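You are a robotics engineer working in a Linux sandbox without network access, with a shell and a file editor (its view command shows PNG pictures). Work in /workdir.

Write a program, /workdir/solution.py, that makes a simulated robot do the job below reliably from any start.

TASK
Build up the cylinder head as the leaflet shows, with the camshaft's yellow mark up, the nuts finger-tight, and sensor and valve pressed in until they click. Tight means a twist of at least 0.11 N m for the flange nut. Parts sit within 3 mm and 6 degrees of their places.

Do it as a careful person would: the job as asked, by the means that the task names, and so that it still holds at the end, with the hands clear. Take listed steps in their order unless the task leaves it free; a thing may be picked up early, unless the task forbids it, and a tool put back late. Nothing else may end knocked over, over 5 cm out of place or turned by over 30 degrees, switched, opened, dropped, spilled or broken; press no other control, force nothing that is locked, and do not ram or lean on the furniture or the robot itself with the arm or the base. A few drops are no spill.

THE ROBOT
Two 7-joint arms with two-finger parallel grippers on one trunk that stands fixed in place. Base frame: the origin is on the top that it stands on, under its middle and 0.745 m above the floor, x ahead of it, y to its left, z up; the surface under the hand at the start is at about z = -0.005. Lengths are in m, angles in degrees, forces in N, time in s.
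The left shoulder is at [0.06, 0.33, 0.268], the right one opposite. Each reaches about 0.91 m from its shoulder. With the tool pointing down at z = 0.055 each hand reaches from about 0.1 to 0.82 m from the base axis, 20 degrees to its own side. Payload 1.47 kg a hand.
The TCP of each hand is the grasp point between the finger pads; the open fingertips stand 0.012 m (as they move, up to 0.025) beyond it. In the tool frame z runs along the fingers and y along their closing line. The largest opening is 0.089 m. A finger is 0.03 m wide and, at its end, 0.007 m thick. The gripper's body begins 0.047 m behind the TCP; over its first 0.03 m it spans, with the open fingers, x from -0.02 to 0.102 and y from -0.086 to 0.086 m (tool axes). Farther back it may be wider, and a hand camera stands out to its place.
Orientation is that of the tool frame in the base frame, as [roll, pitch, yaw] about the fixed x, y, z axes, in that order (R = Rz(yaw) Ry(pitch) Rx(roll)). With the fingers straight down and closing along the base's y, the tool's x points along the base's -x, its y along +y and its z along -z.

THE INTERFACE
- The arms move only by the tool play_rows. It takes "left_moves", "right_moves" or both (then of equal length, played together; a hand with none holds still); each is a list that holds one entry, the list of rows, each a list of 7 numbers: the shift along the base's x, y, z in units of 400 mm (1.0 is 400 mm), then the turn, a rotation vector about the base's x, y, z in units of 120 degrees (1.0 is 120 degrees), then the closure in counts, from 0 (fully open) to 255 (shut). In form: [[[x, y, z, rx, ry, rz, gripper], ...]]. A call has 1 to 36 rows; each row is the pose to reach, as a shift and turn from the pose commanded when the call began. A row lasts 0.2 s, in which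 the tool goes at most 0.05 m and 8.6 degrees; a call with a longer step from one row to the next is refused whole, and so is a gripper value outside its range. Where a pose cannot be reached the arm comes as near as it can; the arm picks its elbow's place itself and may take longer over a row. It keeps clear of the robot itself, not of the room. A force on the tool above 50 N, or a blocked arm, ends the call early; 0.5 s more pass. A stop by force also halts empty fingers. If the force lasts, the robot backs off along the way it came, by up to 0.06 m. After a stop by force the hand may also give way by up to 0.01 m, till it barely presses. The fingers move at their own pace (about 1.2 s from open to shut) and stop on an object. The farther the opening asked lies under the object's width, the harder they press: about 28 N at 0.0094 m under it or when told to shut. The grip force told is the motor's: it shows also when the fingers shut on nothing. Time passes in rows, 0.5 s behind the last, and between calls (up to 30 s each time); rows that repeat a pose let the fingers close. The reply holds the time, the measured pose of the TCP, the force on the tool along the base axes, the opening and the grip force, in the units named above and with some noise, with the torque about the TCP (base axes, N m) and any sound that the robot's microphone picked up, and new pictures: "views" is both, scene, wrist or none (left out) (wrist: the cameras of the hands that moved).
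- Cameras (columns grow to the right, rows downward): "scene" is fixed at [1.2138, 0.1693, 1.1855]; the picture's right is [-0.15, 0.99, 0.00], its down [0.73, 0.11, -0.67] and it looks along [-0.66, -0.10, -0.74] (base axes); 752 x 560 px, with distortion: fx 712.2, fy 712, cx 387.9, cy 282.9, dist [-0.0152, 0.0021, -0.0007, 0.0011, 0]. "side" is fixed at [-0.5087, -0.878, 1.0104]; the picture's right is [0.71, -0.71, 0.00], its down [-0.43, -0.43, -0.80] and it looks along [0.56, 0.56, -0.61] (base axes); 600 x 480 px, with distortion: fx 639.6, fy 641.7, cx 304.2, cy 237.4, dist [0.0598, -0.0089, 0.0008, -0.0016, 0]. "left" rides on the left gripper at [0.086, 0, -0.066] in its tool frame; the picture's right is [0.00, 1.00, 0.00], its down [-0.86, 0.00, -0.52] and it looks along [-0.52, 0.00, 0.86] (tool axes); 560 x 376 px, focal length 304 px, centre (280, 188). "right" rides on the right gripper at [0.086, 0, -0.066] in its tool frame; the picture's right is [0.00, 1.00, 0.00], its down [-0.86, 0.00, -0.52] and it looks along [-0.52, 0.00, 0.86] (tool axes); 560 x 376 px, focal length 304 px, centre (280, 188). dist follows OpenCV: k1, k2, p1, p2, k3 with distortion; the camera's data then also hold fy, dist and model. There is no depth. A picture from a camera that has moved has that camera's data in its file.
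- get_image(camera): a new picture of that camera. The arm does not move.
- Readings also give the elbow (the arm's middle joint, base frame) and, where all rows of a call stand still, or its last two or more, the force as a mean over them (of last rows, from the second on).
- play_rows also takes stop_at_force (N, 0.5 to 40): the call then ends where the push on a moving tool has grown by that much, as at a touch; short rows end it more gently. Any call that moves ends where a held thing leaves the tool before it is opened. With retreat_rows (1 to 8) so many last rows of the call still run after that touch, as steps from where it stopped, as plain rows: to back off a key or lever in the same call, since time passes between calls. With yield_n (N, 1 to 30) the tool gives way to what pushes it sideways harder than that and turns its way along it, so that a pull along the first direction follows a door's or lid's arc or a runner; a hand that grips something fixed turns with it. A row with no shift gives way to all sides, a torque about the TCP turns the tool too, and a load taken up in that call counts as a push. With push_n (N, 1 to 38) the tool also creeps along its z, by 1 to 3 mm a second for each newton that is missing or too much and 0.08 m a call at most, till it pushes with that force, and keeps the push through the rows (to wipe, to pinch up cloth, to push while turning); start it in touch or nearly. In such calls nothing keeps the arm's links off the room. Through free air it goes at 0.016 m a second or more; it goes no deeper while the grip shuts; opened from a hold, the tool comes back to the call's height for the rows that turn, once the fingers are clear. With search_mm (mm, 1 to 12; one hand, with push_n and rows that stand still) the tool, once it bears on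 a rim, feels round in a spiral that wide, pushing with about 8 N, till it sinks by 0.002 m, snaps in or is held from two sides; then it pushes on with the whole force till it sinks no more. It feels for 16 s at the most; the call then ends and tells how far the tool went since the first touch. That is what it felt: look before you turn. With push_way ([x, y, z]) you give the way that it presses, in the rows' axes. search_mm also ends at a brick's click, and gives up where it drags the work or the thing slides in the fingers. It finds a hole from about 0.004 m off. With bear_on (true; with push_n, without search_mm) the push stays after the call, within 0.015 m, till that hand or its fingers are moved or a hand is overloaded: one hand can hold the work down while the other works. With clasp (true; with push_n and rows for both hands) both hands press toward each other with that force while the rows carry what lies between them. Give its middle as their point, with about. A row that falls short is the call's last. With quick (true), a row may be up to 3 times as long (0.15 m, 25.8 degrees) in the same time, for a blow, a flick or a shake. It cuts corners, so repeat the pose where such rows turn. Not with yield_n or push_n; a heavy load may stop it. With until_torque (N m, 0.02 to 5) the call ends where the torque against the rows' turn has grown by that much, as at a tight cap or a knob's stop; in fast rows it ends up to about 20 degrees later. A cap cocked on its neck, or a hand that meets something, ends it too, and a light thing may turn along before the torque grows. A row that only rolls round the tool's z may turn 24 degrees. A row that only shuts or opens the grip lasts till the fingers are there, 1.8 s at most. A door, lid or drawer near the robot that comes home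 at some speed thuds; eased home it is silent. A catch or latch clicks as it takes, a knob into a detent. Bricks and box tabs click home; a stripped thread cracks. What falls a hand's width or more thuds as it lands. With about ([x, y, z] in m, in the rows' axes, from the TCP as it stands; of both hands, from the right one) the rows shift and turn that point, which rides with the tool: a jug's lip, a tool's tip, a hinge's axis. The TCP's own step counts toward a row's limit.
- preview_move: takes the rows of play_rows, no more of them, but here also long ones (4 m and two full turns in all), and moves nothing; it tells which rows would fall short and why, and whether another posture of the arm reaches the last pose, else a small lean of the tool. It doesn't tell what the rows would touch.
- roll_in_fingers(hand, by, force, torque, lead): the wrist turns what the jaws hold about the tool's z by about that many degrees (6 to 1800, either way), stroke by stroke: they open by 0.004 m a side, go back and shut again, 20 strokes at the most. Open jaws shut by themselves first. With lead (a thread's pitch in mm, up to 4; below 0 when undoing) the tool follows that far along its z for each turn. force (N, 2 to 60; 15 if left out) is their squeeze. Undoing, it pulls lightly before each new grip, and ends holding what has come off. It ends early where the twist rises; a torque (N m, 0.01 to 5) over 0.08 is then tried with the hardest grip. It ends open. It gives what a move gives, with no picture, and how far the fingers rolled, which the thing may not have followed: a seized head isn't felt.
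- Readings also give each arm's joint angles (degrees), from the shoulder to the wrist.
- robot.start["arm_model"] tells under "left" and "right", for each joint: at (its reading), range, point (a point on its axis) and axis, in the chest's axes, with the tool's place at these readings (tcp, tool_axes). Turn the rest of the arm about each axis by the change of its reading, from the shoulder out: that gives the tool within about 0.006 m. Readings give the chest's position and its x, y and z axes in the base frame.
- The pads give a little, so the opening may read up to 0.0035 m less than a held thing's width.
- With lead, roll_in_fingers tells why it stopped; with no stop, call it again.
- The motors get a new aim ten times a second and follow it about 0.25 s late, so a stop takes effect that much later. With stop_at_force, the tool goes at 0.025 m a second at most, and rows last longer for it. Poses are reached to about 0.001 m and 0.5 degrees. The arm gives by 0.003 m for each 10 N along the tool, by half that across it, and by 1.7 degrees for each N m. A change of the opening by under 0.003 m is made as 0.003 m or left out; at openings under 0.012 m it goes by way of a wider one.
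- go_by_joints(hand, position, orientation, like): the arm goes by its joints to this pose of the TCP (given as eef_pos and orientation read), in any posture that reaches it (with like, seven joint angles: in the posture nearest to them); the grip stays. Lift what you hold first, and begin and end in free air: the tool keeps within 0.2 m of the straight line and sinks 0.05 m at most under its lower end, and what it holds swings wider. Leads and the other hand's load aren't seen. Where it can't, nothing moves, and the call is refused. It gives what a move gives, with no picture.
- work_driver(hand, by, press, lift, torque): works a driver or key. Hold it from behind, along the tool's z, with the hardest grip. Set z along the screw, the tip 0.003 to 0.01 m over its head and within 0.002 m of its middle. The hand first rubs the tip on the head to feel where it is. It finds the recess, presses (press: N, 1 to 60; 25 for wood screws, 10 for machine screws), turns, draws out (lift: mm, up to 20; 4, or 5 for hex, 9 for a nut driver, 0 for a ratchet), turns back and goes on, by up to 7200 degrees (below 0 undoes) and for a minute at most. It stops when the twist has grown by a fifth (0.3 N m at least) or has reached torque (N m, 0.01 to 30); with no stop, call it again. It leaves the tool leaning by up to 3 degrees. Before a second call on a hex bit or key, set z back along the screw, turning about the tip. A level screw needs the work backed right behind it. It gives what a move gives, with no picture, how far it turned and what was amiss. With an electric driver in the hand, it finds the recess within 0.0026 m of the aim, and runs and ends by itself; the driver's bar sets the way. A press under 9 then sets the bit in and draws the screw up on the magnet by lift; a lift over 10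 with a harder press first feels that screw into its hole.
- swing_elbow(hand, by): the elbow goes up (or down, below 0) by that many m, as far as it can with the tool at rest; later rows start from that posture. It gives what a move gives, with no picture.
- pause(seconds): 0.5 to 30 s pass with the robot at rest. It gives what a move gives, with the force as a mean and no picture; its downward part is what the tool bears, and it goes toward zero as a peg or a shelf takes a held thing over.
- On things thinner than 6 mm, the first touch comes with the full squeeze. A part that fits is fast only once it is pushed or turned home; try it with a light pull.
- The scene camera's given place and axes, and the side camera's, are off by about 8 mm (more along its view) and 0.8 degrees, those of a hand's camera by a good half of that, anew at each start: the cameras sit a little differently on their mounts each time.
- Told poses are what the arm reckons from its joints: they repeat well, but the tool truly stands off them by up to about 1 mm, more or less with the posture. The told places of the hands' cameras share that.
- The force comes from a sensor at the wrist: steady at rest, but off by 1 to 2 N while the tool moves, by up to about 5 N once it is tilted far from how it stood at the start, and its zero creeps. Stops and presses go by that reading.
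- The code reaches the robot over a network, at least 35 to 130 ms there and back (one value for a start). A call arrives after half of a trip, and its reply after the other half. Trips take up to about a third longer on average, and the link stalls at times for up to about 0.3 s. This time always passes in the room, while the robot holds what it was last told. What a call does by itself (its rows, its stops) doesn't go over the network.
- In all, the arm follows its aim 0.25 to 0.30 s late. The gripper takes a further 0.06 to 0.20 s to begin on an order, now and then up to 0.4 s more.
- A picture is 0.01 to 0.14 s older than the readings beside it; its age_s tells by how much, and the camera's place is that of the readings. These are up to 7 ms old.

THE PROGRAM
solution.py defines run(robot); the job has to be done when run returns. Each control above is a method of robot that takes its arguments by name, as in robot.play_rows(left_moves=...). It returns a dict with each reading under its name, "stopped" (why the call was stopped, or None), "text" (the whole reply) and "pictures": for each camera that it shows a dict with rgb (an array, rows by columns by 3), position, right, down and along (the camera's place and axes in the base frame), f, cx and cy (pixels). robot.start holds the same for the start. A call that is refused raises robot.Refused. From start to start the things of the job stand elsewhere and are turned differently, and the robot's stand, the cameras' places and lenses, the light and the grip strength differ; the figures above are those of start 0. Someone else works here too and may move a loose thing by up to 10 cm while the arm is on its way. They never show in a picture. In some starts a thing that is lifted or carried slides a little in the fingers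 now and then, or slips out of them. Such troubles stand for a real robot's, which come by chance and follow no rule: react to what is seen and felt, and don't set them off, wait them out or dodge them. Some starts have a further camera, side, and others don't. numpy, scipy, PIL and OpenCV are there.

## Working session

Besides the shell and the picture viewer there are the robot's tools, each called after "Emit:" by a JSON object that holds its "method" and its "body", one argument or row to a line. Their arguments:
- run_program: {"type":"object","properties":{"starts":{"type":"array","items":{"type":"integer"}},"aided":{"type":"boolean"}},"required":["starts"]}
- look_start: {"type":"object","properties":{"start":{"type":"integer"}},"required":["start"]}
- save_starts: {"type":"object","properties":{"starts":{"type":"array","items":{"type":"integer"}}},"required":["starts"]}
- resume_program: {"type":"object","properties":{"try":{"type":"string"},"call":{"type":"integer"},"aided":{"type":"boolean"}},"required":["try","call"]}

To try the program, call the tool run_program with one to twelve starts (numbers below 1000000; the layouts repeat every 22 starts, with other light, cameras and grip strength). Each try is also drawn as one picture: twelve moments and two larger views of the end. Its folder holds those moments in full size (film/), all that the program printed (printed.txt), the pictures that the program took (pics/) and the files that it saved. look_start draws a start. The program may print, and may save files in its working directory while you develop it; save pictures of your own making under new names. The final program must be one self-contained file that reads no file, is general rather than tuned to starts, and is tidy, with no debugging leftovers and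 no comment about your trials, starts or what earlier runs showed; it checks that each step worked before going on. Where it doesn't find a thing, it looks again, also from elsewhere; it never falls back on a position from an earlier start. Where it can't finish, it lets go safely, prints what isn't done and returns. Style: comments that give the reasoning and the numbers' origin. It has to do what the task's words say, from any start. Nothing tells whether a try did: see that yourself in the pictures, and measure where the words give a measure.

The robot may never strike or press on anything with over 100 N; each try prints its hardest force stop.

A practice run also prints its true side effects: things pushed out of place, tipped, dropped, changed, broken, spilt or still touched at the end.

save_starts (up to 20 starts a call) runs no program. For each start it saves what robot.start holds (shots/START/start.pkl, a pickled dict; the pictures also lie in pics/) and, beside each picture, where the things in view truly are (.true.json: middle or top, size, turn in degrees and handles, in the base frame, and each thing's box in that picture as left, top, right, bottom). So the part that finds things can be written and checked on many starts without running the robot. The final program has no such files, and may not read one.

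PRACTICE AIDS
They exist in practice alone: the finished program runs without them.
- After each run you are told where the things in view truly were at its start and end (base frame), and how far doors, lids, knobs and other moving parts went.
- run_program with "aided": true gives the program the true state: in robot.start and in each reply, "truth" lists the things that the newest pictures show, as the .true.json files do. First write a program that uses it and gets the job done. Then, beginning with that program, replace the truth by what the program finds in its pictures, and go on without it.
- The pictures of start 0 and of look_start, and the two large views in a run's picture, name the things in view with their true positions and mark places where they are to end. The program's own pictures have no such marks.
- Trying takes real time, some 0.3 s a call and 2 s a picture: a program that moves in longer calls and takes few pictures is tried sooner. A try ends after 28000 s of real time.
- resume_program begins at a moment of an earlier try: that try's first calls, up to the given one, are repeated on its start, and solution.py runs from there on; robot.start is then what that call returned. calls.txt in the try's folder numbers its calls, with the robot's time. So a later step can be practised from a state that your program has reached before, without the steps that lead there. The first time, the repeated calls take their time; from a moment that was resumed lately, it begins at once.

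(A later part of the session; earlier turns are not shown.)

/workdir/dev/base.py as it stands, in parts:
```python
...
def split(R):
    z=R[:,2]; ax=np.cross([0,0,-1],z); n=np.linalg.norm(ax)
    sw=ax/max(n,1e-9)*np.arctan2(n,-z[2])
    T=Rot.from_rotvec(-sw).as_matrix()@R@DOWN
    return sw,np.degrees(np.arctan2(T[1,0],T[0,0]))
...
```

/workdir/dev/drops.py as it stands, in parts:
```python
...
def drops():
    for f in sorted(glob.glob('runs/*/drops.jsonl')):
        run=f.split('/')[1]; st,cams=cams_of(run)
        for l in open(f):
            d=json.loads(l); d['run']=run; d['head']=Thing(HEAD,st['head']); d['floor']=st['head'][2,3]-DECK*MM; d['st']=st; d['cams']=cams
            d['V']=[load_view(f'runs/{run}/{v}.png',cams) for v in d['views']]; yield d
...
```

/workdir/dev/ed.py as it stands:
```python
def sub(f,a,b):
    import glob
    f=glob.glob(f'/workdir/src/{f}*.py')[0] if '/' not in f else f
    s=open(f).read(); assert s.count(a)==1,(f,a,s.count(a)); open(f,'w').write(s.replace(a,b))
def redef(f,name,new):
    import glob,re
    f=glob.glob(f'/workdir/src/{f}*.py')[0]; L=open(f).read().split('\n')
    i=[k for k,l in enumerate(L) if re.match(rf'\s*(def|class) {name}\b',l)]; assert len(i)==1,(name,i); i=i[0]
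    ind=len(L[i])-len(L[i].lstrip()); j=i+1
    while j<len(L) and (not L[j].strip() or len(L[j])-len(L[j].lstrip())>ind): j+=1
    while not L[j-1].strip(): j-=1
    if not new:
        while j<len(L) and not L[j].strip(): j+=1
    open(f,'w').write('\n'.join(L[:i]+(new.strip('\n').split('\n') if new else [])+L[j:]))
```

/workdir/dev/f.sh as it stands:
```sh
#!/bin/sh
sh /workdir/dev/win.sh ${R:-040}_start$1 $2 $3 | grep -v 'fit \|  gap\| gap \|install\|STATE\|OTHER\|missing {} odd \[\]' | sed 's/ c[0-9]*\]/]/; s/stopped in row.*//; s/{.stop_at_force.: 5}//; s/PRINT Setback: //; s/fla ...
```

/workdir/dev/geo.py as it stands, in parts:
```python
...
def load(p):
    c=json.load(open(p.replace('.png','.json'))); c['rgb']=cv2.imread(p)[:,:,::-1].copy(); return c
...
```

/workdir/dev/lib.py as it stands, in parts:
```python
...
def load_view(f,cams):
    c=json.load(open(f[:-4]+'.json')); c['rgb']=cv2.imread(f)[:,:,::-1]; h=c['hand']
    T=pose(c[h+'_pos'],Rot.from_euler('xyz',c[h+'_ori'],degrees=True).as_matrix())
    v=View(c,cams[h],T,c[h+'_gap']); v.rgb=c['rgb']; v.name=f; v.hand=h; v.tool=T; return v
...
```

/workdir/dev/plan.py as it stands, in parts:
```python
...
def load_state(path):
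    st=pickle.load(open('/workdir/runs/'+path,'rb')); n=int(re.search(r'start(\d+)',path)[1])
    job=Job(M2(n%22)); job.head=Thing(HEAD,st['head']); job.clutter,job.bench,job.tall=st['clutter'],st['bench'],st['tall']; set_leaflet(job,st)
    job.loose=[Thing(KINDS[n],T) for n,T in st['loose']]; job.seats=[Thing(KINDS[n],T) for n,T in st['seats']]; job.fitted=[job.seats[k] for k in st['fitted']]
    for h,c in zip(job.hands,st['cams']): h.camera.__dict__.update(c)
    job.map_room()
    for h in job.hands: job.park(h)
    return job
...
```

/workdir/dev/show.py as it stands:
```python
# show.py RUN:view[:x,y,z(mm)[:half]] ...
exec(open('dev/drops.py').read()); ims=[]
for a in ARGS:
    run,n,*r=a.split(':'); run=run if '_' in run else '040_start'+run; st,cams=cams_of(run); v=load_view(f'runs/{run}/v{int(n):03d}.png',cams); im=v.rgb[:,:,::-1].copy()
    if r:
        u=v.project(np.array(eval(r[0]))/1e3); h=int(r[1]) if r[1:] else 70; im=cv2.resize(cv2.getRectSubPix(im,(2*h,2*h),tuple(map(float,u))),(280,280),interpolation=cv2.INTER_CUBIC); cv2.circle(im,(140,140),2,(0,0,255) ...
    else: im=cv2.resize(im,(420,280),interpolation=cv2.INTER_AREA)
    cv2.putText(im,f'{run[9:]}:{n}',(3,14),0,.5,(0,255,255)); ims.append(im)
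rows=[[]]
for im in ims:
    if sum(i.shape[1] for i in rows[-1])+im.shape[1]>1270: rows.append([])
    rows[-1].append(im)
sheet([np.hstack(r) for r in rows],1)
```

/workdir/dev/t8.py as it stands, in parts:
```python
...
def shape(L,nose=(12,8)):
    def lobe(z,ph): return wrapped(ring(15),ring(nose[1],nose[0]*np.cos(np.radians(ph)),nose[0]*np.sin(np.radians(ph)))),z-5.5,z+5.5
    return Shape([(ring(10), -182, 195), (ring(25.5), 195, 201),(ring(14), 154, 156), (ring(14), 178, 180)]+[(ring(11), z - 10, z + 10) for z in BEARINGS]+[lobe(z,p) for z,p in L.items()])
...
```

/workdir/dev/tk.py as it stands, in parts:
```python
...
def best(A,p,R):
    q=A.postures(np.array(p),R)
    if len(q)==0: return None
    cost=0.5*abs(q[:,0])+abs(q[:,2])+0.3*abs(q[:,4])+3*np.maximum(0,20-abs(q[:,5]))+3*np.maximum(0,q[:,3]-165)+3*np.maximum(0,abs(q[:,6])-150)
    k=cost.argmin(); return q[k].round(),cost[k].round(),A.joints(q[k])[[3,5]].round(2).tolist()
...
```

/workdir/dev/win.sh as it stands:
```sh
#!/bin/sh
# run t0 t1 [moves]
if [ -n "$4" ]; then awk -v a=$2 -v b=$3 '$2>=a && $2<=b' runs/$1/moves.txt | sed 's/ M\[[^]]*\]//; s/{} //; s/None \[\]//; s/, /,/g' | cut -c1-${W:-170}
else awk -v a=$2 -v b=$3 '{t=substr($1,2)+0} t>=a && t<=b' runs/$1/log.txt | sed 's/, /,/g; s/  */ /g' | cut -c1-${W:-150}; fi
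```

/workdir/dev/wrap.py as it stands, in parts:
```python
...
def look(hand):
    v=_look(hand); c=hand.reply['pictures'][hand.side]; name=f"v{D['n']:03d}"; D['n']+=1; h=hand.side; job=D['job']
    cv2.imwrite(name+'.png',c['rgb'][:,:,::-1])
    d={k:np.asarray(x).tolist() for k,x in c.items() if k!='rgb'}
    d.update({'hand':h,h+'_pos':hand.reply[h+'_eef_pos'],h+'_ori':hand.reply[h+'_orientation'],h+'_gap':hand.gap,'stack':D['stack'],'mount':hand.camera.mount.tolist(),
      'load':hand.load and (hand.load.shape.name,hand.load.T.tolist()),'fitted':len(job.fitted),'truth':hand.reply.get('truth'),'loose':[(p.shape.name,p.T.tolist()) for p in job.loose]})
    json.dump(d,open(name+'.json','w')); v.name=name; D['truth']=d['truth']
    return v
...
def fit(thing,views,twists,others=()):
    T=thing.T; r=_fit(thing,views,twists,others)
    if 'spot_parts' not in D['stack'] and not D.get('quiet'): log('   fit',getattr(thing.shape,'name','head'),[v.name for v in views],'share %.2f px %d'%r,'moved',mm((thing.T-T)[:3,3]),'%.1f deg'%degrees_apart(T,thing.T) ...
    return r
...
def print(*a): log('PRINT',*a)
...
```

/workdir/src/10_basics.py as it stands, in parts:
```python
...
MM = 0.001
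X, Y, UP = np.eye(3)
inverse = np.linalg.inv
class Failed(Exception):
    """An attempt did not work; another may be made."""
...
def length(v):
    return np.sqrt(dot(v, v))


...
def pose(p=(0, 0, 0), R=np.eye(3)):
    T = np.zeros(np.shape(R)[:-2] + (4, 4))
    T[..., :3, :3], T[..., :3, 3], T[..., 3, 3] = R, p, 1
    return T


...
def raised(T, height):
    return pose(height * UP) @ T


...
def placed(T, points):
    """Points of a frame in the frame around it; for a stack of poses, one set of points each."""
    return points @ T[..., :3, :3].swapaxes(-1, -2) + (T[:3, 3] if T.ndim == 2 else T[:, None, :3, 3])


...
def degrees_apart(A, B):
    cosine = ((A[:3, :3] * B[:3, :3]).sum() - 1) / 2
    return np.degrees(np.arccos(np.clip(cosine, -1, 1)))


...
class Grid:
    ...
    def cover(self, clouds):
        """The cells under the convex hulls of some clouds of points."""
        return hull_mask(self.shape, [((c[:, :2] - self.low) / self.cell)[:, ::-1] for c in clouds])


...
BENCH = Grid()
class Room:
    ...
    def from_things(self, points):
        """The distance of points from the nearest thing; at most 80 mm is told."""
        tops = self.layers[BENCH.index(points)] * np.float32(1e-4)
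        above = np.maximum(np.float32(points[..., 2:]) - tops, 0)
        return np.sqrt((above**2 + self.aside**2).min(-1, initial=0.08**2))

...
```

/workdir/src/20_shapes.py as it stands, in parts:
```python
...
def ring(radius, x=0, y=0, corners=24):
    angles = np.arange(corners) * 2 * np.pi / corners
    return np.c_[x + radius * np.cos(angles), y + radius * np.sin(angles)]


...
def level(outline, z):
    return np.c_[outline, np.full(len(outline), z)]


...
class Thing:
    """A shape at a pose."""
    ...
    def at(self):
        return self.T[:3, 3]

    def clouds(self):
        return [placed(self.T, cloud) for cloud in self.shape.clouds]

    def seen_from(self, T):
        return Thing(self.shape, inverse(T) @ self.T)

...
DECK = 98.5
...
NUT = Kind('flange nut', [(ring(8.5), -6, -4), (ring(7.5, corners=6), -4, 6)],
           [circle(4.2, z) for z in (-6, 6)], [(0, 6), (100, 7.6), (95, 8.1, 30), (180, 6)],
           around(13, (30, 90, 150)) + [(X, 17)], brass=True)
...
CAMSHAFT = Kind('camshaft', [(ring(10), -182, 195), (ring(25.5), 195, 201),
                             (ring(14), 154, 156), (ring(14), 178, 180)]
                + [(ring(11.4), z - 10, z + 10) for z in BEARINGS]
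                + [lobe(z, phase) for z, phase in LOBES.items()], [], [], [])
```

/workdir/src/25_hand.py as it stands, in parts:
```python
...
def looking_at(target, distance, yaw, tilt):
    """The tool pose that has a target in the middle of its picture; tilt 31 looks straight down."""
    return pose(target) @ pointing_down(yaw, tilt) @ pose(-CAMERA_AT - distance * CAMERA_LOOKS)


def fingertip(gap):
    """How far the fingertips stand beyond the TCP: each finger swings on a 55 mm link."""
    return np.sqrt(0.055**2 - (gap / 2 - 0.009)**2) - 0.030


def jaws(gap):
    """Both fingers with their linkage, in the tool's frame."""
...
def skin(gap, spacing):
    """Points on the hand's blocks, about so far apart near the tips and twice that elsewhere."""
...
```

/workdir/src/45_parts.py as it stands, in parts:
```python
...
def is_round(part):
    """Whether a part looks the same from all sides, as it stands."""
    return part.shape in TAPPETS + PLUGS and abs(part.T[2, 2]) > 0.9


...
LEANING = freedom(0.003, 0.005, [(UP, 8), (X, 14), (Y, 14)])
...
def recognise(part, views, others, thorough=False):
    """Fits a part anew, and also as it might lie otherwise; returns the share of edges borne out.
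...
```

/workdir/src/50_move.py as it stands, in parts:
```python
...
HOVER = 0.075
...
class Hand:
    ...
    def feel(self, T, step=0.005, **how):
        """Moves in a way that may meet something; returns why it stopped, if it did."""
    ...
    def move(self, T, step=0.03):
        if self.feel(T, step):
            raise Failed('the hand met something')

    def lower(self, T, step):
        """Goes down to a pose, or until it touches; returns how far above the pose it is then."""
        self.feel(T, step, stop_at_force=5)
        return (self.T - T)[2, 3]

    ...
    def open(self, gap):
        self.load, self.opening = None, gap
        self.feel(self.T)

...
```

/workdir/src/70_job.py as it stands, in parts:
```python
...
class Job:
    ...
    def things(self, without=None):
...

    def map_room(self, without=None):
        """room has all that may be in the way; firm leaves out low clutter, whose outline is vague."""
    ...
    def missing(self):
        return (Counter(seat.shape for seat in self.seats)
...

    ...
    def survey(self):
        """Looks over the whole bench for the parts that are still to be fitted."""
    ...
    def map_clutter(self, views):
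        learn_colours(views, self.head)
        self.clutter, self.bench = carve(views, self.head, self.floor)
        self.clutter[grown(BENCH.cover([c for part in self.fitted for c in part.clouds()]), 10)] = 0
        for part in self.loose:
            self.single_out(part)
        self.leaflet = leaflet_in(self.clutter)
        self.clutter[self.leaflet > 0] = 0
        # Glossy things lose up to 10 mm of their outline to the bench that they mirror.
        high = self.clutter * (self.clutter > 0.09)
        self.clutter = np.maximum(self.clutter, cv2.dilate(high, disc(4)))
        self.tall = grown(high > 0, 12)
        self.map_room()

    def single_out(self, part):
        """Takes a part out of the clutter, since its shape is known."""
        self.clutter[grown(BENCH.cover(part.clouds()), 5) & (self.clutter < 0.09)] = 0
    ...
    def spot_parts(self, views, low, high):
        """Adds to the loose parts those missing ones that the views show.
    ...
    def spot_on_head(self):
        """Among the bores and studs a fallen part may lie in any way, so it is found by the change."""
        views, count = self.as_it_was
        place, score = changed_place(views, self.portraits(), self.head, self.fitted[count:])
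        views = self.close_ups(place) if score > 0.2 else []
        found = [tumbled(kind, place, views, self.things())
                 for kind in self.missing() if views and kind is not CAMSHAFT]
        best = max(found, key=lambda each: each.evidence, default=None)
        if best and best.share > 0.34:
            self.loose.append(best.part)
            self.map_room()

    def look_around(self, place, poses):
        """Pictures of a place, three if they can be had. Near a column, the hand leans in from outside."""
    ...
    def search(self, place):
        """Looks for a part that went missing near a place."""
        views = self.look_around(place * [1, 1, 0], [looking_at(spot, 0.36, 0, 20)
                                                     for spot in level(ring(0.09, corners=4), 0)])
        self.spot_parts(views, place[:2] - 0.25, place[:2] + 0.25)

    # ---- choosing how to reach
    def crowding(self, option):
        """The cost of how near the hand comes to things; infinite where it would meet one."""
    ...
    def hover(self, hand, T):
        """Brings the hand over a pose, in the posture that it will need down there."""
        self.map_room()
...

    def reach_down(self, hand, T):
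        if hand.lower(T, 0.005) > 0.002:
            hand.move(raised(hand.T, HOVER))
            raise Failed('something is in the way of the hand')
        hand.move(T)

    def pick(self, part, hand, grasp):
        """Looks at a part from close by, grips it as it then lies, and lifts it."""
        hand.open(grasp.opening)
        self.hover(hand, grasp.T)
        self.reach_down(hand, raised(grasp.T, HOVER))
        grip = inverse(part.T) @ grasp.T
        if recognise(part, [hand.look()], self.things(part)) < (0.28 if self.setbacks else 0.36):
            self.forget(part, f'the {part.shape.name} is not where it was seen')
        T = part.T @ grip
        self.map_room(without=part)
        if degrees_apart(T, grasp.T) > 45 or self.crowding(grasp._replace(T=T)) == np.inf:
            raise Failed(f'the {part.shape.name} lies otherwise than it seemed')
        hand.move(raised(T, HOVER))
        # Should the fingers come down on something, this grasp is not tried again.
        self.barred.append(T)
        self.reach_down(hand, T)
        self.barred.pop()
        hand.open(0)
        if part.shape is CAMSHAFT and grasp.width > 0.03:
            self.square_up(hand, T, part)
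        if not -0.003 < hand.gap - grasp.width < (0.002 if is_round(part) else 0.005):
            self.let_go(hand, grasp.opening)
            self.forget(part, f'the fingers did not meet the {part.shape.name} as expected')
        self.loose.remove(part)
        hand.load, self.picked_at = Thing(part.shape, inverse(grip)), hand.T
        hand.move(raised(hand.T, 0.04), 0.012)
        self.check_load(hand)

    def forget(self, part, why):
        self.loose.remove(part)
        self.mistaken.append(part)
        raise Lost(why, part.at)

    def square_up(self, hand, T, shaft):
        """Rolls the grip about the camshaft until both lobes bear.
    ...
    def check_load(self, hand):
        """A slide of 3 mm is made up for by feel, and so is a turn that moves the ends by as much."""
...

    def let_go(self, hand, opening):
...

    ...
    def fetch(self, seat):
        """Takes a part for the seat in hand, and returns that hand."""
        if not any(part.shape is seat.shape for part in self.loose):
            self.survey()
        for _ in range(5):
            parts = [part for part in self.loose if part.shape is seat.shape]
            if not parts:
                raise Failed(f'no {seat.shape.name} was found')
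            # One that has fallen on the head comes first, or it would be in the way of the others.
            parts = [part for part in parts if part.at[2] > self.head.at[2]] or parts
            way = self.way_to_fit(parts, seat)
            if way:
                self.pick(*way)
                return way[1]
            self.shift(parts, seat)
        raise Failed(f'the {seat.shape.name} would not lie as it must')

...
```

View /workdir/v/m.png

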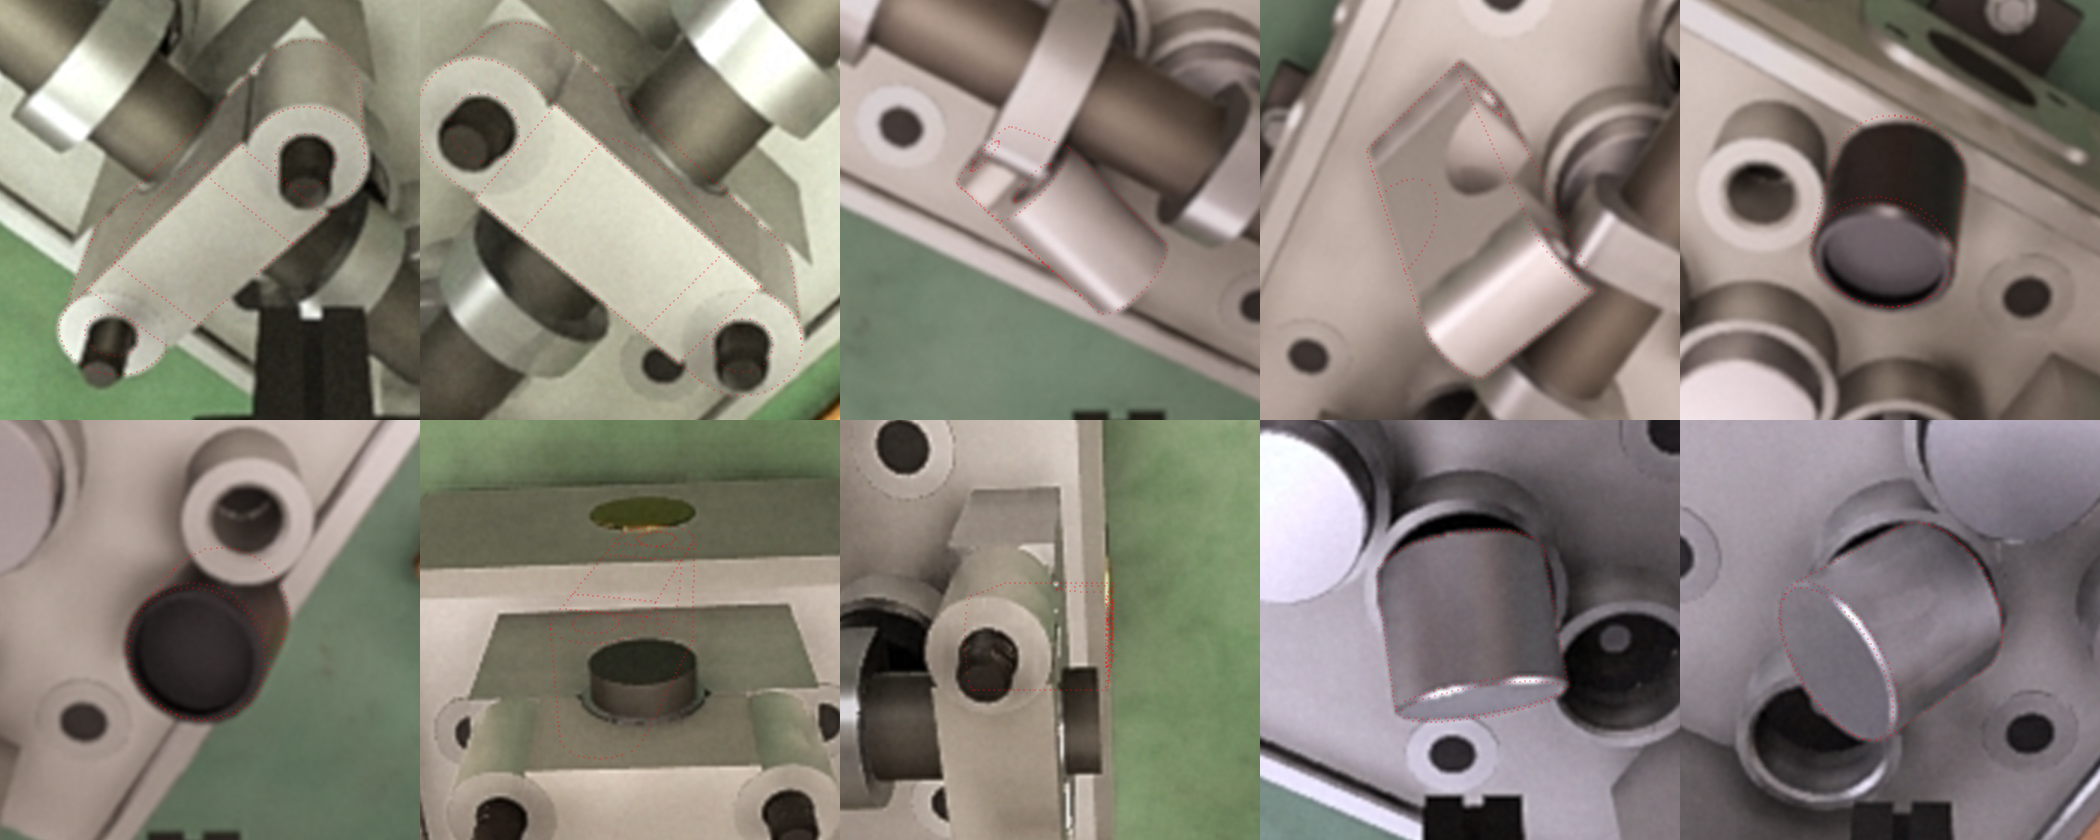

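```bash
cd /workdir; cat > /tmp/e2.py <<'E'
exec(open('dev/ed.py').read())
sub('70',"""        self.map_room()
        if self.missing() and self.as_it_was:
            self.spot_on_head()
""","""        self.map_room()
""")
sub('70',"""        if best and best.share > 0.34:
""","""        # The casting's own edges may bear out a part that would have to lie inside it.
        if best and best.share > 0.32 and self.firm.from_things(best.part.at + 0.008 * UP) > MM:
""")
sub('70',"""        views = self.look_around(place * [1, 1, 0], [looking_at(spot, 0.36, 0, 20)
                                                     for spot in level(ring(0.09, corners=4), 0)])
        self.spot_parts(views, place[:2] - 0.25, place[:2] + 0.25)
""","""        if place[2] > self.head.at[2]:
            self.spot_on_head()
        if self.missing():
            poses = [looking_at(spot, 0.36, 0, 20) for spot in level(ring(0.09, corners=4), 0)]
            views = self.look_around(place * [1, 1, 0], poses)
            self.spot_parts(views, place[:2] - 0.25, place[:2] + 0.25)
""")
sub('70',"""        if not any(part.shape is seat.shape for part in self.loose):
            self.survey()
""","""        for seek in (self.spot_on_head, self.survey):
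            if not any(part.shape is seat.shape for part in self.loose):
                seek()
""")
sub('70',"""        hand.move(raised(hand.T, 0.04), 0.012)
        self.check_load(hand)
""","""        # The heaviest part, the camshaft, weighs half as much as this.
        if hand.feel(raised(hand.T, 0.04), stop_at_force=25):
            self.loose.append(part)
            self.let_go(hand, grasp.opening)
            self.forget(part, f'what looked like a {part.shape.name} does not come up')
        self.check_load(hand)
""")
E
python /tmp/e2.py; grep -n "class Room" -A48 src/25_hand.py src/30_vision.py src/10_basics.py | cut -d- -f3- | head -70; grep -h "pick camshaft" -A3 runs/040_start33/log.txt | cut -c1-100| head; awk '$2>700 && $2<900' runs/040_start33/moves.txt | grep "g0.030" | cut -c1-150 | head -5; sh dev/f.sh 34 1300 2600 | grep -v "play_rows\|roll_in" | grep -n "nut" | head -30
```

```text
src/10_basics.py:148:class Room:
    """Whatever stands on the bench, as a map of heights: all is solid below its top."""

    REACHES = np.array([0, 1, 2, 4, 6, 9, 13, 18, 24, 31, 39])

    def __init__(self, floor, heights, things=()):
        self.floor, heights = floor, np.float32(np.where(heights > floor, heights, -1))
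        for cloud in (cloud for thing in things for cloud in thing.clouds()):
            np.maximum(heights, cloud[:, 2].max(), heights, where=BENCH.cover([cloud]))
        # Layer k holds the highest point within REACHES[k] cells, in tenths of a mm to save memory.
        self.layers = cv2.merge(list(itertools.accumulate(
            map(disc, np.diff(self.REACHES)), cv2.dilate, initial=np.int16(heights * 1e4))))
        self.aside = np.float32(np.r_[0, self.REACHES[:-1] + 1] * BENCH.cell)

    def from_things(self, points):
        """The distance of points from the nearest thing; at most 80 mm is told."""
        tops = self.layers[BENCH.index(points)] * np.float32(1e-4)
        above = np.maximum(np.float32(points[..., 2:]) - tops, 0)
        return np.sqrt((above**2 + self.aside**2).min(-1, initial=0.08**2))

    def clearance(self, points):
        return np.minimum(self.from_things(points), points[..., 2] - self.floor)


26:[1681] pick nut [493.7,-306.1,1.3] right yaw -111 lean 0 w 13.0 open 20.0
27:[1698] rec nut v190 tilt 0 true share 0.59 moved [0.4,-1.5,0.0] 7.4 deg 
28:[1714] INJECT hover nut [357.6,-17.7,189.1]
31:[1759] INSPECT nut v197 4 [347.2,-55.4,101.9] tilt 95 true share 0.39 moved [-1.2,-1.7,-0.0] 178.6 deg 
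32:[1759] missing {} odd [('sensor',[479.2,124.5,9.1],np.float64(0.4)),('nut',[347.2,-55.4,101.9],np.float64(-0.1))]
33:[1759] pick nut [347.2,-55.4,101.9] right yaw -153 lean -12 w 19.3 open 31.3
34:[1776] rec nut v201 tilt 95 true share 0.49 moved [-0.8,0.3,0.0] 0.6 deg 
36:[1782] pick nut [346.4,-55.1,101.9] right yaw -18 lean 17 w 11.7 open 23.7
37:[1798] rec nut v202 tilt 95 true share 0.47 moved [1.5,0.7,0.0] 5.3 deg 
38:[1798] the nut lies otherwise than it seemed.
39:[1798] no nut can be gripped.
40:[1798] PRINT GAVE UP nut
41:[1798] pick nut [347.8,-54.4,101.9] right yaw -168 lean -7 w 19.1 open 31.1
42:[1831] rec nut v203 tilt 95 true share 0.43 moved [-1.3,-1.4,0.0] 4.5 deg 
44:[1837] pick nut [346.5,-55.7,101.9] right yaw 162 lean -15 w 11.7 open 23.7
45:[1850] rec nut v204 tilt 95 true share 0.44 moved [-0.6,1.5,0.0] 0.1 deg 
47:[1856] no nut can be gripped.
48:[1856] PRINT GAVE UP nut
49:[1856] pick nut [345.9,-54.2,101.9] right yaw 27 lean 10 w 19.3 open 31.3
50:[1891] rec nut v205 tilt 95 true share 0.46 moved [1.8,-0.5,0.0] 6.5 deg 
51:[1891] the nut lies otherwise than it seemed.
52:[1891] pick nut [347.6,-54.7,101.9] right yaw -168 lean -7 w 19.2 open 31.2
53:[1905] rec nut v206 tilt 95 true share 0.43 moved [-1.3,-0.8,0.0] 7.5 deg 
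55:[1912] pick nut [346.3,-55.4,101.9] right yaw -18 lean 11 w 11.8 open 18.8
56:[1927] rec nut v207 tilt 95 true share 0.47 moved [1.4,0.8,0.0] 5.3 deg 
57:[1927] the nut lies otherwise than it seemed.
58:[1927] pick nut [347.7,-54.6,101.9] right yaw -18 lean 14 w 11.7 open 23.7
59:[1938] rec nut v208 tilt 95 true share 0.47 moved [-0.2,0.0,0.0] 0.5 deg 
61:[1945] no nut can be gripped.
62:[1945] PRINT GAVE UP nutgrep: runs/040_start33/log.txt: No such file or directory
awk: fatal: cannot open file `runs/040_start33/moves.txt' for reading: No such file or directory
```

```bash
cd /workdir; sh dev/f.sh 34 1759 1860 | cut -c1-110; grep -h "g0.030" runs/040_start34/moves.txt | cut -c1-150 | head -5; python - <<'E'
import pickle,numpy as np
st=pickle.load(open('/workdir/runs/040_start34/state00.pkl','rb')); H=st['head']; print((np.linalg.inv(H)@[.347,-.055,.102,1])[:3]*1e3)
E
```

```text
[1759] INSPECT nut v197 4 [347.2,-55.4,101.9] tilt 95 true share 0.39 moved [-1.2,-1.7,-0.0] 178.6 deg 
[1759] missing {} odd [('sensor',[479.2,124.5,9.1],np.float64(0.4)),('nut',[347.2,-55.4,101.9],np.float64(-0.1
[1759] pick nut [347.2,-55.4,101.9] right yaw -153 lean -12 w 19.3 open 31.3
[1776] rec nut v201 tilt 95 true share 0.49 moved [-0.8,0.3,0.0] 0.6 deg 
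[1781] play_rows  z 125.8 F [-0.3,-0.7,0.9] 
[1782] something is in the way of the hand.
[1782] pick nut [346.4,-55.1,101.9] right yaw -18 lean 17 w 11.7 open 23.7
[1798] rec nut v202 tilt 95 true share 0.47 moved [1.5,0.7,0.0] 5.3 deg 
[1798] the nut lies otherwise than it seemed.
[1798] no nut can be gripped.
[1798] PRINT GAVE UP nut
[1798] pick nut [347.8,-54.4,101.9] right yaw -168 lean -7 w 19.1 open 31.1
[1831] rec nut v203 tilt 95 true share 0.43 moved [-1.3,-1.4,0.0] 4.5 deg 
[1836] play_rows  z 124.9 F [-0.7,-1.1,1.1] 
[1837] something is in the way of the hand.
[1837] pick nut [346.5,-55.7,101.9] right yaw 162 lean -15 w 11.7 open 23.7
[1850] rec nut v204 tilt 95 true share 0.44 moved [-0.6,1.5,0.0] 0.1 deg 
[1855] play_rows  z 126.4 F [-1.2,0.0,1.2] 
[1856] something is in the way of the hand.
[1856] no nut can be gripped.
[1856] PRINT GAVE UP nut
[1856] pick nut [345.9,-54.2,101.9] right yaw 27 lean 10 w 19.3 open 31.3

524 895.0 play_rows left {} p[374.1, 361.8, 27.7] o[177.8, -0.5, 60.3] F[-0.3, 0.0, 0.7] M[-0.18, 0.0, 0.12] g0.0308 J[-11, -3, 6, 162, 4, 19, 51] Non
530 902.5 play_rows left {} p[373.4, 361.5, 27.2] o[175.4, -0.5, 60.3] F[-1.3, 0.1, 0.8] M[-0.04, -0.01, -0.06] g0.0304 J[-10, -4, 5, 164, 9, 16, 46] 
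532 904.0 play_rows left {} p[372.9, 361.7, 68.4] o[175.4, -0.8, 60.3] F[-0.1, -0.2, -6.6] M[0.21, -0.14, 0.02] g0.0304 J[-11, -14, 5, 163, 7, 26, 48]
533 905.0 play_rows left {} p[372.9, 361.9, 68.0] o[175.4, -0.3, 60.3] F[-0.4, 0.0, -6.8] M[0.18, -0.17, 0.02] g0.0304 J[-11, -14, 5, 163, 8, 27, 47] 
535 907.1 play_rows left {} p[373.1, 362.0, 178.2] o[175.4, -0.3, 60.2] F[-0.4, 0.0, -6.8] M[0.19, -0.16, 0.02] g0.0304 J[-12, -31, 4, 155, 6, 52, 49]
[-39.17369208 -32.27645412   8.23087249]
```

```bash
cd /workdir; grep -n "def fingertip" -B6 -A48 src/25_hand.py | cut -d- -f2- ; awk '$2>1775 && $2<1783 || $2>1834 && $2<1838|| $2>1853 && $2<1857' runs/040_start34/moves.txt | cut -c1-170
```

```text
def looking_at(target, distance, yaw, tilt):
    """The tool pose that has a target in the middle of its picture; tilt 31 looks straight down."""
    return pose(target) @ pointing_down(yaw, tilt) @ pose(-CAMERA_AT - distance * CAMERA_LOOKS)


12:def fingertip(gap):
    """How far the fingertips stand beyond the TCP: each finger swings on a 55 mm link."""
    return np.sqrt(0.055**2 - (gap / 2 - 0.009)**2) - 0.030


def jaws(gap):
    """Both fingers with their linkage, in the tool's frame."""
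    inner, tip = gap / 2 / MM, fingertip(gap) / MM
    # Half the width, then from and to beyond the pad's face, then from and to behind the tip.
    blocks = ((15.5, 0, 7, 0, 9), (15.5, 0, 13, 9, 39), (10, 2, 22, 39, 50), (10, 0, 33, 50, 66),
              (8, 0, 41, 66, 76), (8, 0, 46, 76, 100))
    return Shape([(box(half, (far - near) / 2, 0, side * (inner + (far + near) / 2)),
                   tip - back, tip - front)
                  for half, near, far, front, back in blocks for side in (1, -1)])


# The gripper's body in two steps, the box on its back, the camera, its strut, and the flange.
PALM = Shape([(box(21, 45), -77, -47), (box(37, 50), -150, -77), (box(13, 18, -43), -120, -82),
              (box(15, 15, 95), -100, -64), (box(29, 15, 66), -130, -85), (box(40, 40), -180, -150)])


@functools.lru_cache(None)
def skin(gap, spacing):
    """Points on the hand's blocks, about so far apart near the tips and twice that elsewhere."""
    points = []
    for block in jaws(gap).clouds + PALM.clouds:
        low, high = block.min(0), block.max(0)
        counts = np.ceil((high - low) / spacing / (1 if high[2] > 0 else 2)).astype(int)
        steps = np.indices(counts + 1).reshape(3, -1).T
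        points.append(low + (high - low) * steps[(steps % counts == 0).any(1)] / counts)
    return np.concatenate(points)


def beads(capsules):
    """Capsules (from, to, radius) in mm, as the centres and radii of balls 30 mm apart, in m."""
    balls = np.concatenate([np.linspace((*a, radius), (*b, radius), 2 + int(math.dist(a, b) / 30))
                            for a, b, radius in capsules]) * MM
    return balls[:, :3], balls[:, 3]


def distance_to(points, centres, radii):
    """From each point to the nearest of some balls; points and centres may both be stacks."""
    squares = (dot(points, points)[..., None] + dot(centres, centres)[..., None, :]
               - 2 * points @ centres.swapaxes(-1, -2))
    return (np.sqrt(abs(squares)) - radii).min(-1)


# The arms' columns, and the camera post that leans back between them.
TRUNK = beads([((60, 330, 0), (60, 330, 268), 46), ((60, -330, 0), (60, -330, 268), 46),
981 1775.8 play_rows right {} p[341.4, -59.1, 197.9] o[180.0, 12.0, -152.6] F[-0.2, -0.4, 0.1] M[0.09, -0.02, 0.02] g0.0308 J[46, -21, 0, 147, -6, 43, -158] None []
982 1776.8 play_rows right {} p[340.6, -59.2, 199.1] o[-179.9, 12.2, -151.8] F[-0.2, 0.0, 0.3] M[0.05, -0.03, 0.03] g0.0308 J[46, -22, 0, 147, -6, 43, -159] None []
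984 1780.9 play_rows right {'stop_at_force': 5} p[340.3, -59.5, 125.8] o[-179.9, 12.1, -151.9] F[-0.3, -0.7, 0.9] M[0.07, 0.01, 0.04] g0.0308 J[45, -13, 0, 153, -8, 28, -
986 1782.2 play_rows right {} p[339.9, -59.5, 200.6] o[-179.9, 12.2, -151.9] F[-0.3, -0.4, -0.1] M[0.1, -0.04, 0.03] g0.0308 J[46, -22, -1, 147, -6, 44, -159] None []
1003 1835.8 play_rows right {'stop_at_force': 5} p[336.2, -58.9, 124.9] o[-180.0, 7.3, -162.8] F[-0.7, -1.1, 1.1] M[0.11, -0.08, 0.04] g0.0308 J[46, -10, 0, 149, -6, 35, 
1005 1837.1 play_rows right {} p[336.2, -59.1, 200.5] o[-180.0, 7.4, -162.8] F[-0.4, -0.1, -0.1] M[0.07, -0.06, 0.02] g0.0308 J[46, -19, 0, 142, -5, 50, -148] None []
1015 1855.2 play_rows right {'stop_at_force': 5} p[324.5, -45.9, 126.4] o[179.6, 14.8, 162.5] F[-1.2, 0.0, 1.2] M[0.08, -0.06, 0.05] g0.0239 J[49, -10, 4, 148, -22, 38, -
1017 1856.5 play_rows right {} p[324.4, -46.1, 201.5] o[179.5, 14.9, 162.5] F[-0.3, -0.5, 0.2] M[0.13, -0.03, 0.04] g0.0239 J[50, -18, 4, 142, -16, 52, -100] None []
```

```bash
cd /workdir; cat > /tmp/t26.py <<'E'
exec(open('dev/drops.py').read()); import builtins; print=builtins.print
job=load_state('040_start34/state00.pkl'); job.fitted=job.seats[:12]; job.loose=[]; job.map_room()
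for p,o,g in (([340.3,-59.5,125.8],[-179.9,12.1,-151.9],.0308),([336.2,-58.9,124.9],[-180,7.3,-162.8],.0308),([324.5,-45.9,126.4],[179.6,14.8,162.5],.0239)):
    T=pose(np.array(p)*MM,Rot.from_euler('xyz',o,degrees=True).as_matrix()); S=skin(g,.002); P=placed(T,S); d=job.firm.from_things(P); k=d.argmin()
    print(round(d[k]*1e3,1),(S[k]*1e3).round(),(placed(inverse(job.head.T),P[k])*1e3).round(),'lowest',((P[:,2].min()-job.head.at[2])*1e3).round(1), 'tip',(placed(inverse(job.head.T)@T,fingertip(g)*UP)*1e3).round())
E
timeout 100 python /tmp/t26.py; python dev/show.py 34:197:347,-55,102:70 34:198:347,-55,102:70 34:199:347,-55,102:70 34:203:347,-55,102:90 2>&1 | tail -2
```

```text
2.0 [ 14. -28.  12.] [-41. -67.  18.] lowest 4.7 tip [-41. -34.   8.]
4.0 [  6. -28.  14.] [-44. -65.  17.] lowest 4.7 tip [-47. -36.   7.]
4.0 [-16.  21.  16.] [-38.  -8.  21.] lowest 4.5 tip [-56. -26.   9.]
```

View /workdir/v/m.png

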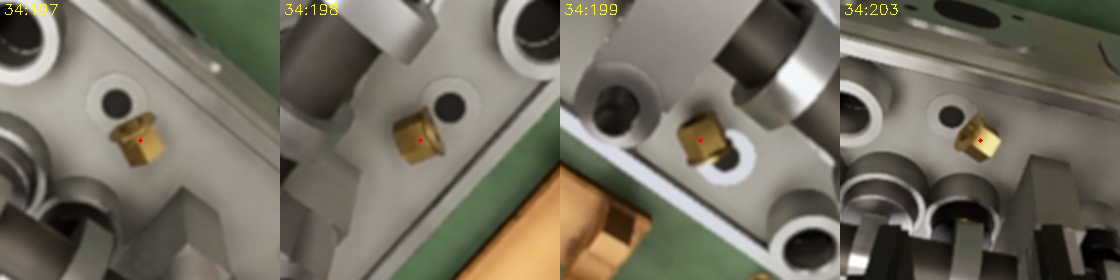

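```bash
cd /workdir; cat > /tmp/t27.py <<'E'
exec(open('dev/drops.py').read()); import builtins; print=builtins.print
print('42 head z',pickle.load(open('runs/040_start42/state00.pkl','rb'))['head'][2,3])
job=load_state('040_start34/state00.pkl'); cams={h.side:h.camera for h in job.hands}
V=[load_view(f'runs/040_start34/v{i:03d}.png',cams) for i in list(range(197,209))]
d=json.load(open('runs/040_start34/v203.json')); T=[np.array(T) for n,T in d['loose'] if T[2][3]>.08][0]; p=Thing(NUT,T)
for _ in range(3): print(fit(p,V,LEANING,[job.head]),(placed(inverse(job.head.T),p.at)*1e3).round(1))
# all stops during picks on the bench
for r in sorted(glob.glob('runs/037_*')+glob.glob('runs/040_*')):
    try: H=pickle.load(open(r+'/state00.pkl','rb'))['head']
    except Exception: continue
    L=open(r+'/moves.txt').read().split('\n'); out=[]
    for a,l in zip(L[1:],L):
        if "'stop_at_force': 5" not in l: continue
        p,o=(eval(re.search(k+r'(\[.*?\])',l)[1]) for k in (' p',' o')); g=float(re.search(r' g([\d.]+)',l)[1])
        T=pose(np.array(p)*MM,Rot.from_euler('xyz',o,degrees=True).as_matrix()); low=(placed(T,jaws(g).corners)[:,2].min()-H[2,3])*1e3+DECK
        if low<6 and (low<3 or 'None []' not in l): out.append('%.1f/%.0f/%.0f%s'%(low,np.degrees(np.arccos(-T[2,2])),g*1e3,'' if 'None []' in l else '!'))
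    print(r[5:],*out)
E
timeout 200 python /tmp/t27.py
```

```text
42 head z 0.08986438905099375
(np.float64(0.43704680567678966), np.float64(2606.6646841349425)) [-38.8 -32.3   7.2]
(np.float64(0.4466301432753536), np.float64(2594.3110287946956)) [-38.7 -32.4   7.2]
(np.float64(0.4466301432753536), np.float64(2594.3110287946956)) [-38.7 -32.4   7.2]
037_start22 2.3/12/30 2.1/18/38 2.0/69/26 2.1/17/38 2.9/31/26 2.5/22/38 2.9/22/26 2.4/13/30 2.1/13/18 2.5/0/25 2.4/16/25 1.8/16/13 2.9/0/25 2.4/30/27 2.5/30/15 2.5/7/22 2.6/45/34
037_start23 2.9/11/30 2.6/18/38 2.1/9/38 1.7/9/25 2.1/18/38 2.2/8/30 1.6/8/18 2.4/43/27 2.5/43/15 3.0/0/25 2.5/21/27 2.2/21/15 2.9/0/39 2.3/0/26 2.8/35/34
037_start24 2.8/27/30 2.4/18/30 2.4/18/18 2.7/0/25 2.7/0/25 2.7/8/24 1.9/8/12 2.1/0/29 2.6/0/16 2.1/0/29 1.8/0/16 2.1/22/25 2.1/40/25 2.2/55/13 2.9/0/25 2.7/0/33 2.7/0/22 2.0/35/33 2.6/45/39
037_start25 2.9/32/42 2.7/0/63
037_start26 2.4/22/30 2.5/32/30 2.1/33/18 2.4/0/66 2.3/0/24 1.7/11/27 2.4/11/15 1.3/7/27 2.5/8/15 2.4/45/39
037_start27 1.9/28/30 0.2/59/66 1.6/6/25 1.5/6/13 2.0/6/27 2.5/7/27 2.2/7/15 2.8/0/25 2.5/35/34
037_start28 2.8/20/38 2.7/33/30 2.4/33/18 2.1/0/38 2.7/0/26 1.6/43/25 1.8/43/13! 1.6/0/28 2.6/0/16 1.7/0/29 2.5/0/16 2.1/0/29 2.3/0/16 1.8/0/29 2.5/0/16 2.5/0/29 2.2/0/16 1.8/0/29 3.2/0/16! 2.0/0/29 2.6/1/16 2.7/0/32 2.1/0/19 1.7/62/27 2.1/38/15
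037_start29 2.6/20/42 2.7/70/30 1.3/68/30 2.7/21/42 2.7/5/30 2.4/17/38 2.4/11/26 2.4/31/25 2.7/28/25 2.4/18/25 1.8/18/13 2.6/0/25 2.5/9/25 2.5/8/13 2.1/0/28 2.1/0/17 2.6/0/29 2.3/0/17 2.0/0/29 2.6/0/17 1.6/0/29 2.4/0/17 2.4/66/27 1.6/35/15
037_start32 2.8/14/26 2.7/0/25 2.7/0/25 1.3/6/25 1.2/10/25 2.1/10/13 1.7/0/29 2.7/0/29 2.7/0/16 1.5/65/27 1.7/31/15 2.2/0/33 2.1/0/22 2.7/45/34
037_start33 1.6/68/30 1.7/69/30 2.6/21/42 2.2/69/30 3.1/13/64! 2.3/21/30 2.1/21/18 2.3/6/27 1.9/6/14 2.5/0/25 2.5/9/25 2.1/8/13 1.8/6/25 2.7/5/13
037_start37 2.7/28/38 2.5/28/26 2.9/33/26 2.5/33/30 2.6/32/18 2.4/45/39
037_start38 3.0/30/26 2.9/0/26 2.9/0/24 2.4/5/25 2.7/6/13 2.6/0/25 1.2/31/28 2.7/32/16 1.7/0/29 2.4/0/16 1.5/0/29 2.0/0/16 1.6/0/29 1.6/0/16 1.9/0/29 2.4/0/16 2.3/63/22 2.6/37/15 2.8/0/25 2.4/10/33
040_start31 2.8/22/38 2.2/16/38 2.7/18/38 2.7/20/38 1.9/8/30 4.1/8/18! 3.5/6/18! 1.6/0/29 2.1/65/16 2.5/8/25 2.0/8/13 2.2/0/29 2.0/65/16 1.7/33/15
040_start34 2.5/20/26 3.0/0/20 4.0/6/19! 2.9/0/25 2.7/65/38 1.7/0/39 2.4/0/27
040_start35 2.2/18/66 2.8/0/25 2.3/40/34 2.3/40/22 2.1/45/34 1.8/9/33 1.7/9/22 2.0/35/34
040_start36 2.8/28/41 1.2/49/30 2.3/19/42 2.4/21/38 1.3/69/26 2.0/70/26 2.8/19/38 2.9/18/38 2.7/21/38 2.4/21/38 1.6/69/26 2.2/22/38 3.7/68/26! 2.0/15/30 2.1/15/18
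040_start39 4.8/40/26! 2.6/11/30 2.7/16/67 1.6/41/30 2.5/41/18 2.6/0/25 2.0/7/27 2.5/7/15 1.8/40/25 2.5/40/13
040_start40 2.9/32/29 2.8/8/26 2.8/20/38 2.9/20/38 0.9/12/43
040_start41 2.9/13/36 1.8/65/16 1.8/16/25 2.2/16/13 2.2/0/29 1.9/65/16 2.3/14/25 2.2/14/13 1.7/21/25 2.2/22/13 1.8/31/25 2.8/30/13
040_start42 2.6/41/26 1.7/0/26 2.1/18/38
040_start43 2.8/0/25 2.9/23/27 2.2/0/29 2.2/0/32 2.1/65/19 2.1/19/39 2.3/19/27
040_start59 0.6/37/30 2.3/30/26 2.4/40/38 3.0/41/26 1.6/39/30 2.7/0/25 1.9/16/27 2.1/19/25 1.8/15/24 2.1/14/12 2.0/8/31 2.8/0/25
040_start67 2.5/13/29 2.8/31/41 2.5/12/30 2.2/12/18 2.1/22/25 2.1/22/13 2.7/0/25 1.8/42/27 2.5/42/15
```

```bash
cd /workdir; cat > /tmp/e3.py <<'E'
exec(open('dev/ed.py').read())
redef('70','reach_down','''
    def reach_down(self, hand, T):
        """Goes down to a pose, or to a touch within 4 mm of it; returns the pose that it took."""
        short = hand.lower(T, 0.005)
        if short > 0.004:
            hand.move(raised(hand.T, HOVER))
            raise Failed('something is in the way of the hand')
        T = raised(T, short * (short > 0.002))
        hand.move(T)
        return T
''')
redef('70','pick','''
    def aim(self, part, hand, grasp):
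        """Looks at a part from over the grasp; returns the tool pose for it as it then lies."""
        hand.open(grasp.opening)
        self.hover(hand, grasp.T)
        self.reach_down(hand, raised(grasp.T, HOVER))
        grip = inverse(part.T) @ grasp.T
        if recognise(part, [hand.look()], self.things(part)) < (0.28 if self.setbacks else 0.36):
            self.forget(part, f'the {part.shape.name} is not where it was seen')
        T = part.T @ grip
        self.map_room(without=part)
        # In a tight spot the planned pose is kept, if it is off by no more than fits scatter.
        as_planned = length((T - grasp.T)[:3, 3]) < 0.002 and degrees_apart(T, grasp.T) < 8
        for T in [T] + [grasp.T] * bool(as_planned):
            if degrees_apart(T, grasp.T) < 45 and self.crowding(grasp._replace(T=T)) < np.inf:
                return T
        raise Failed(f'the {part.shape.name} lies otherwise than it seemed')

    def pick(self, part, hand, grasp):
        T = self.aim(part, hand, grasp)
        hand.move(raised(T, HOVER))
        # Should the fingers come down on something, this grasp is not tried again.
        self.barred.append(T)
        T = self.reach_down(hand, T)
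        self.barred.pop()
        hand.open(0)
        if part.shape is CAMSHAFT and grasp.width > 0.03:
            self.square_up(hand, T, part)
        if not -0.003 < hand.gap - grasp.width < (0.002 if is_round(part) else 0.005):
            self.let_go(hand, grasp.opening)
            self.forget(part, f'the fingers did not meet the {part.shape.name} as expected')
        self.loose.remove(part)
        hand.load, self.picked_at = part.seen_from(T), hand.T
        # The heaviest part, the camshaft, weighs 7 N.
        if hand.feel(raised(hand.T, 0.04), stop_at_force=18):
            self.let_go(hand, grasp.opening)
            self.forget(part, f'what looked like a {part.shape.name} does not come up')
        self.check_load(hand)
''')
sub('70',"""    def forget(self, part, why):
        self.loose.remove(part)
""","""    def forget(self, part, why):
        self.loose = [each for each in self.loose if each is not part]
""")
E
python /tmp/e3.py; cat > dev/t28.py <<'E'
# recomputes the clutter from survey pictures; checks the leaflet against the loose parts
exec(open('dev/drops.py').read()); import builtins; print=builtins.print
for run in ARGS:
    job=load_state(run+'/state00.pkl'); cams={h.side:h.camera for h in job.hands}; old=job.leaflet; parts,job.loose=job.loose,[]
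    V=[load_view(f,cams) for f in sorted(glob.glob(f'runs/{run}/v0[0-3]?.png')) if json.load(open(f[:-4]+'.json'))['stack']==['begin','survey']]
    job.map_clutter(V)
    print(run,'area',(job.leaflet>0).sum(),(old>0).sum(),'max %.3f'%job.leaflet.max(),'swallowed',[(p.shape.name,round(job.leaflet[BENCH.cover(p.clouds())].max(),3)) for p in parts if job.leaflet[BENCH.cover(p.clouds())].max()>0],flush=True)
    m=np.dstack([np.uint8(np.clip(a/.3,0,1)**.5*255) for a in (job.clutter,job.clutter,job.clutter+job.leaflet)]); m[~job.bench&(job.clutter+job.leaflet==0)]=(90,0,0); m[BENCH.cover(job.head.clouds())]=(0,160,0)
    cv2.imwrite(f'/tmp/mm_{run}.png',cv2.resize(m,None,fx=.36,fy=.36,interpolation=cv2.INTER_AREA))
E
export OMP_NUM_THREADS=1; rm -f /tmp/mm_*; (timeout 280 python dev/t28.py 040_start{31,34,35,36,39,40} > /tmp/a.txt 2>&1 &); timeout 280 python dev/t28.py 040_start{41,42,43,59,67} 037_start22; sleep 3; cat /tmp/a.txt; python - <<'E'
import cv2,glob,numpy as np
I=[cv2.imread(f) for f in sorted(glob.glob('/tmp/mm_*'))]; I+=[I[0]*0]*(-len(I)%4)
cv2.imwrite('/workdir/v/m.png',np.vstack([np.hstack(I[k:k+4]) for k in range(0,len(I),4)]))
E
```

```text
040_start41 area 19146 20119 max 0.304 swallowed []
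040_start42 area 23578 24329 max 0.304 swallowed []
040_start43 area 19627 23137 max 0.304 swallowed []
040_start59 area 23302 23546 max 0.304 swallowed []
040_start67 area 18778 21584 max 0.304 swallowed []
037_start22 area 20522 21381 max 0.304 swallowed [('bearing cap', np.float64(0.052))]
040_start31 area 19802 20548 max 0.304 swallowed []
040_start34 area 20616 20824 max 0.304 swallowed []
040_start35 area 20565 21311 max 0.304 swallowed []
040_start36 area 20487 20894 max 0.304 swallowed []
040_start39 area 17860 20326 max 0.304 swallowed []
040_start40 area 24535 27299 max 0.304 swallowed []
```

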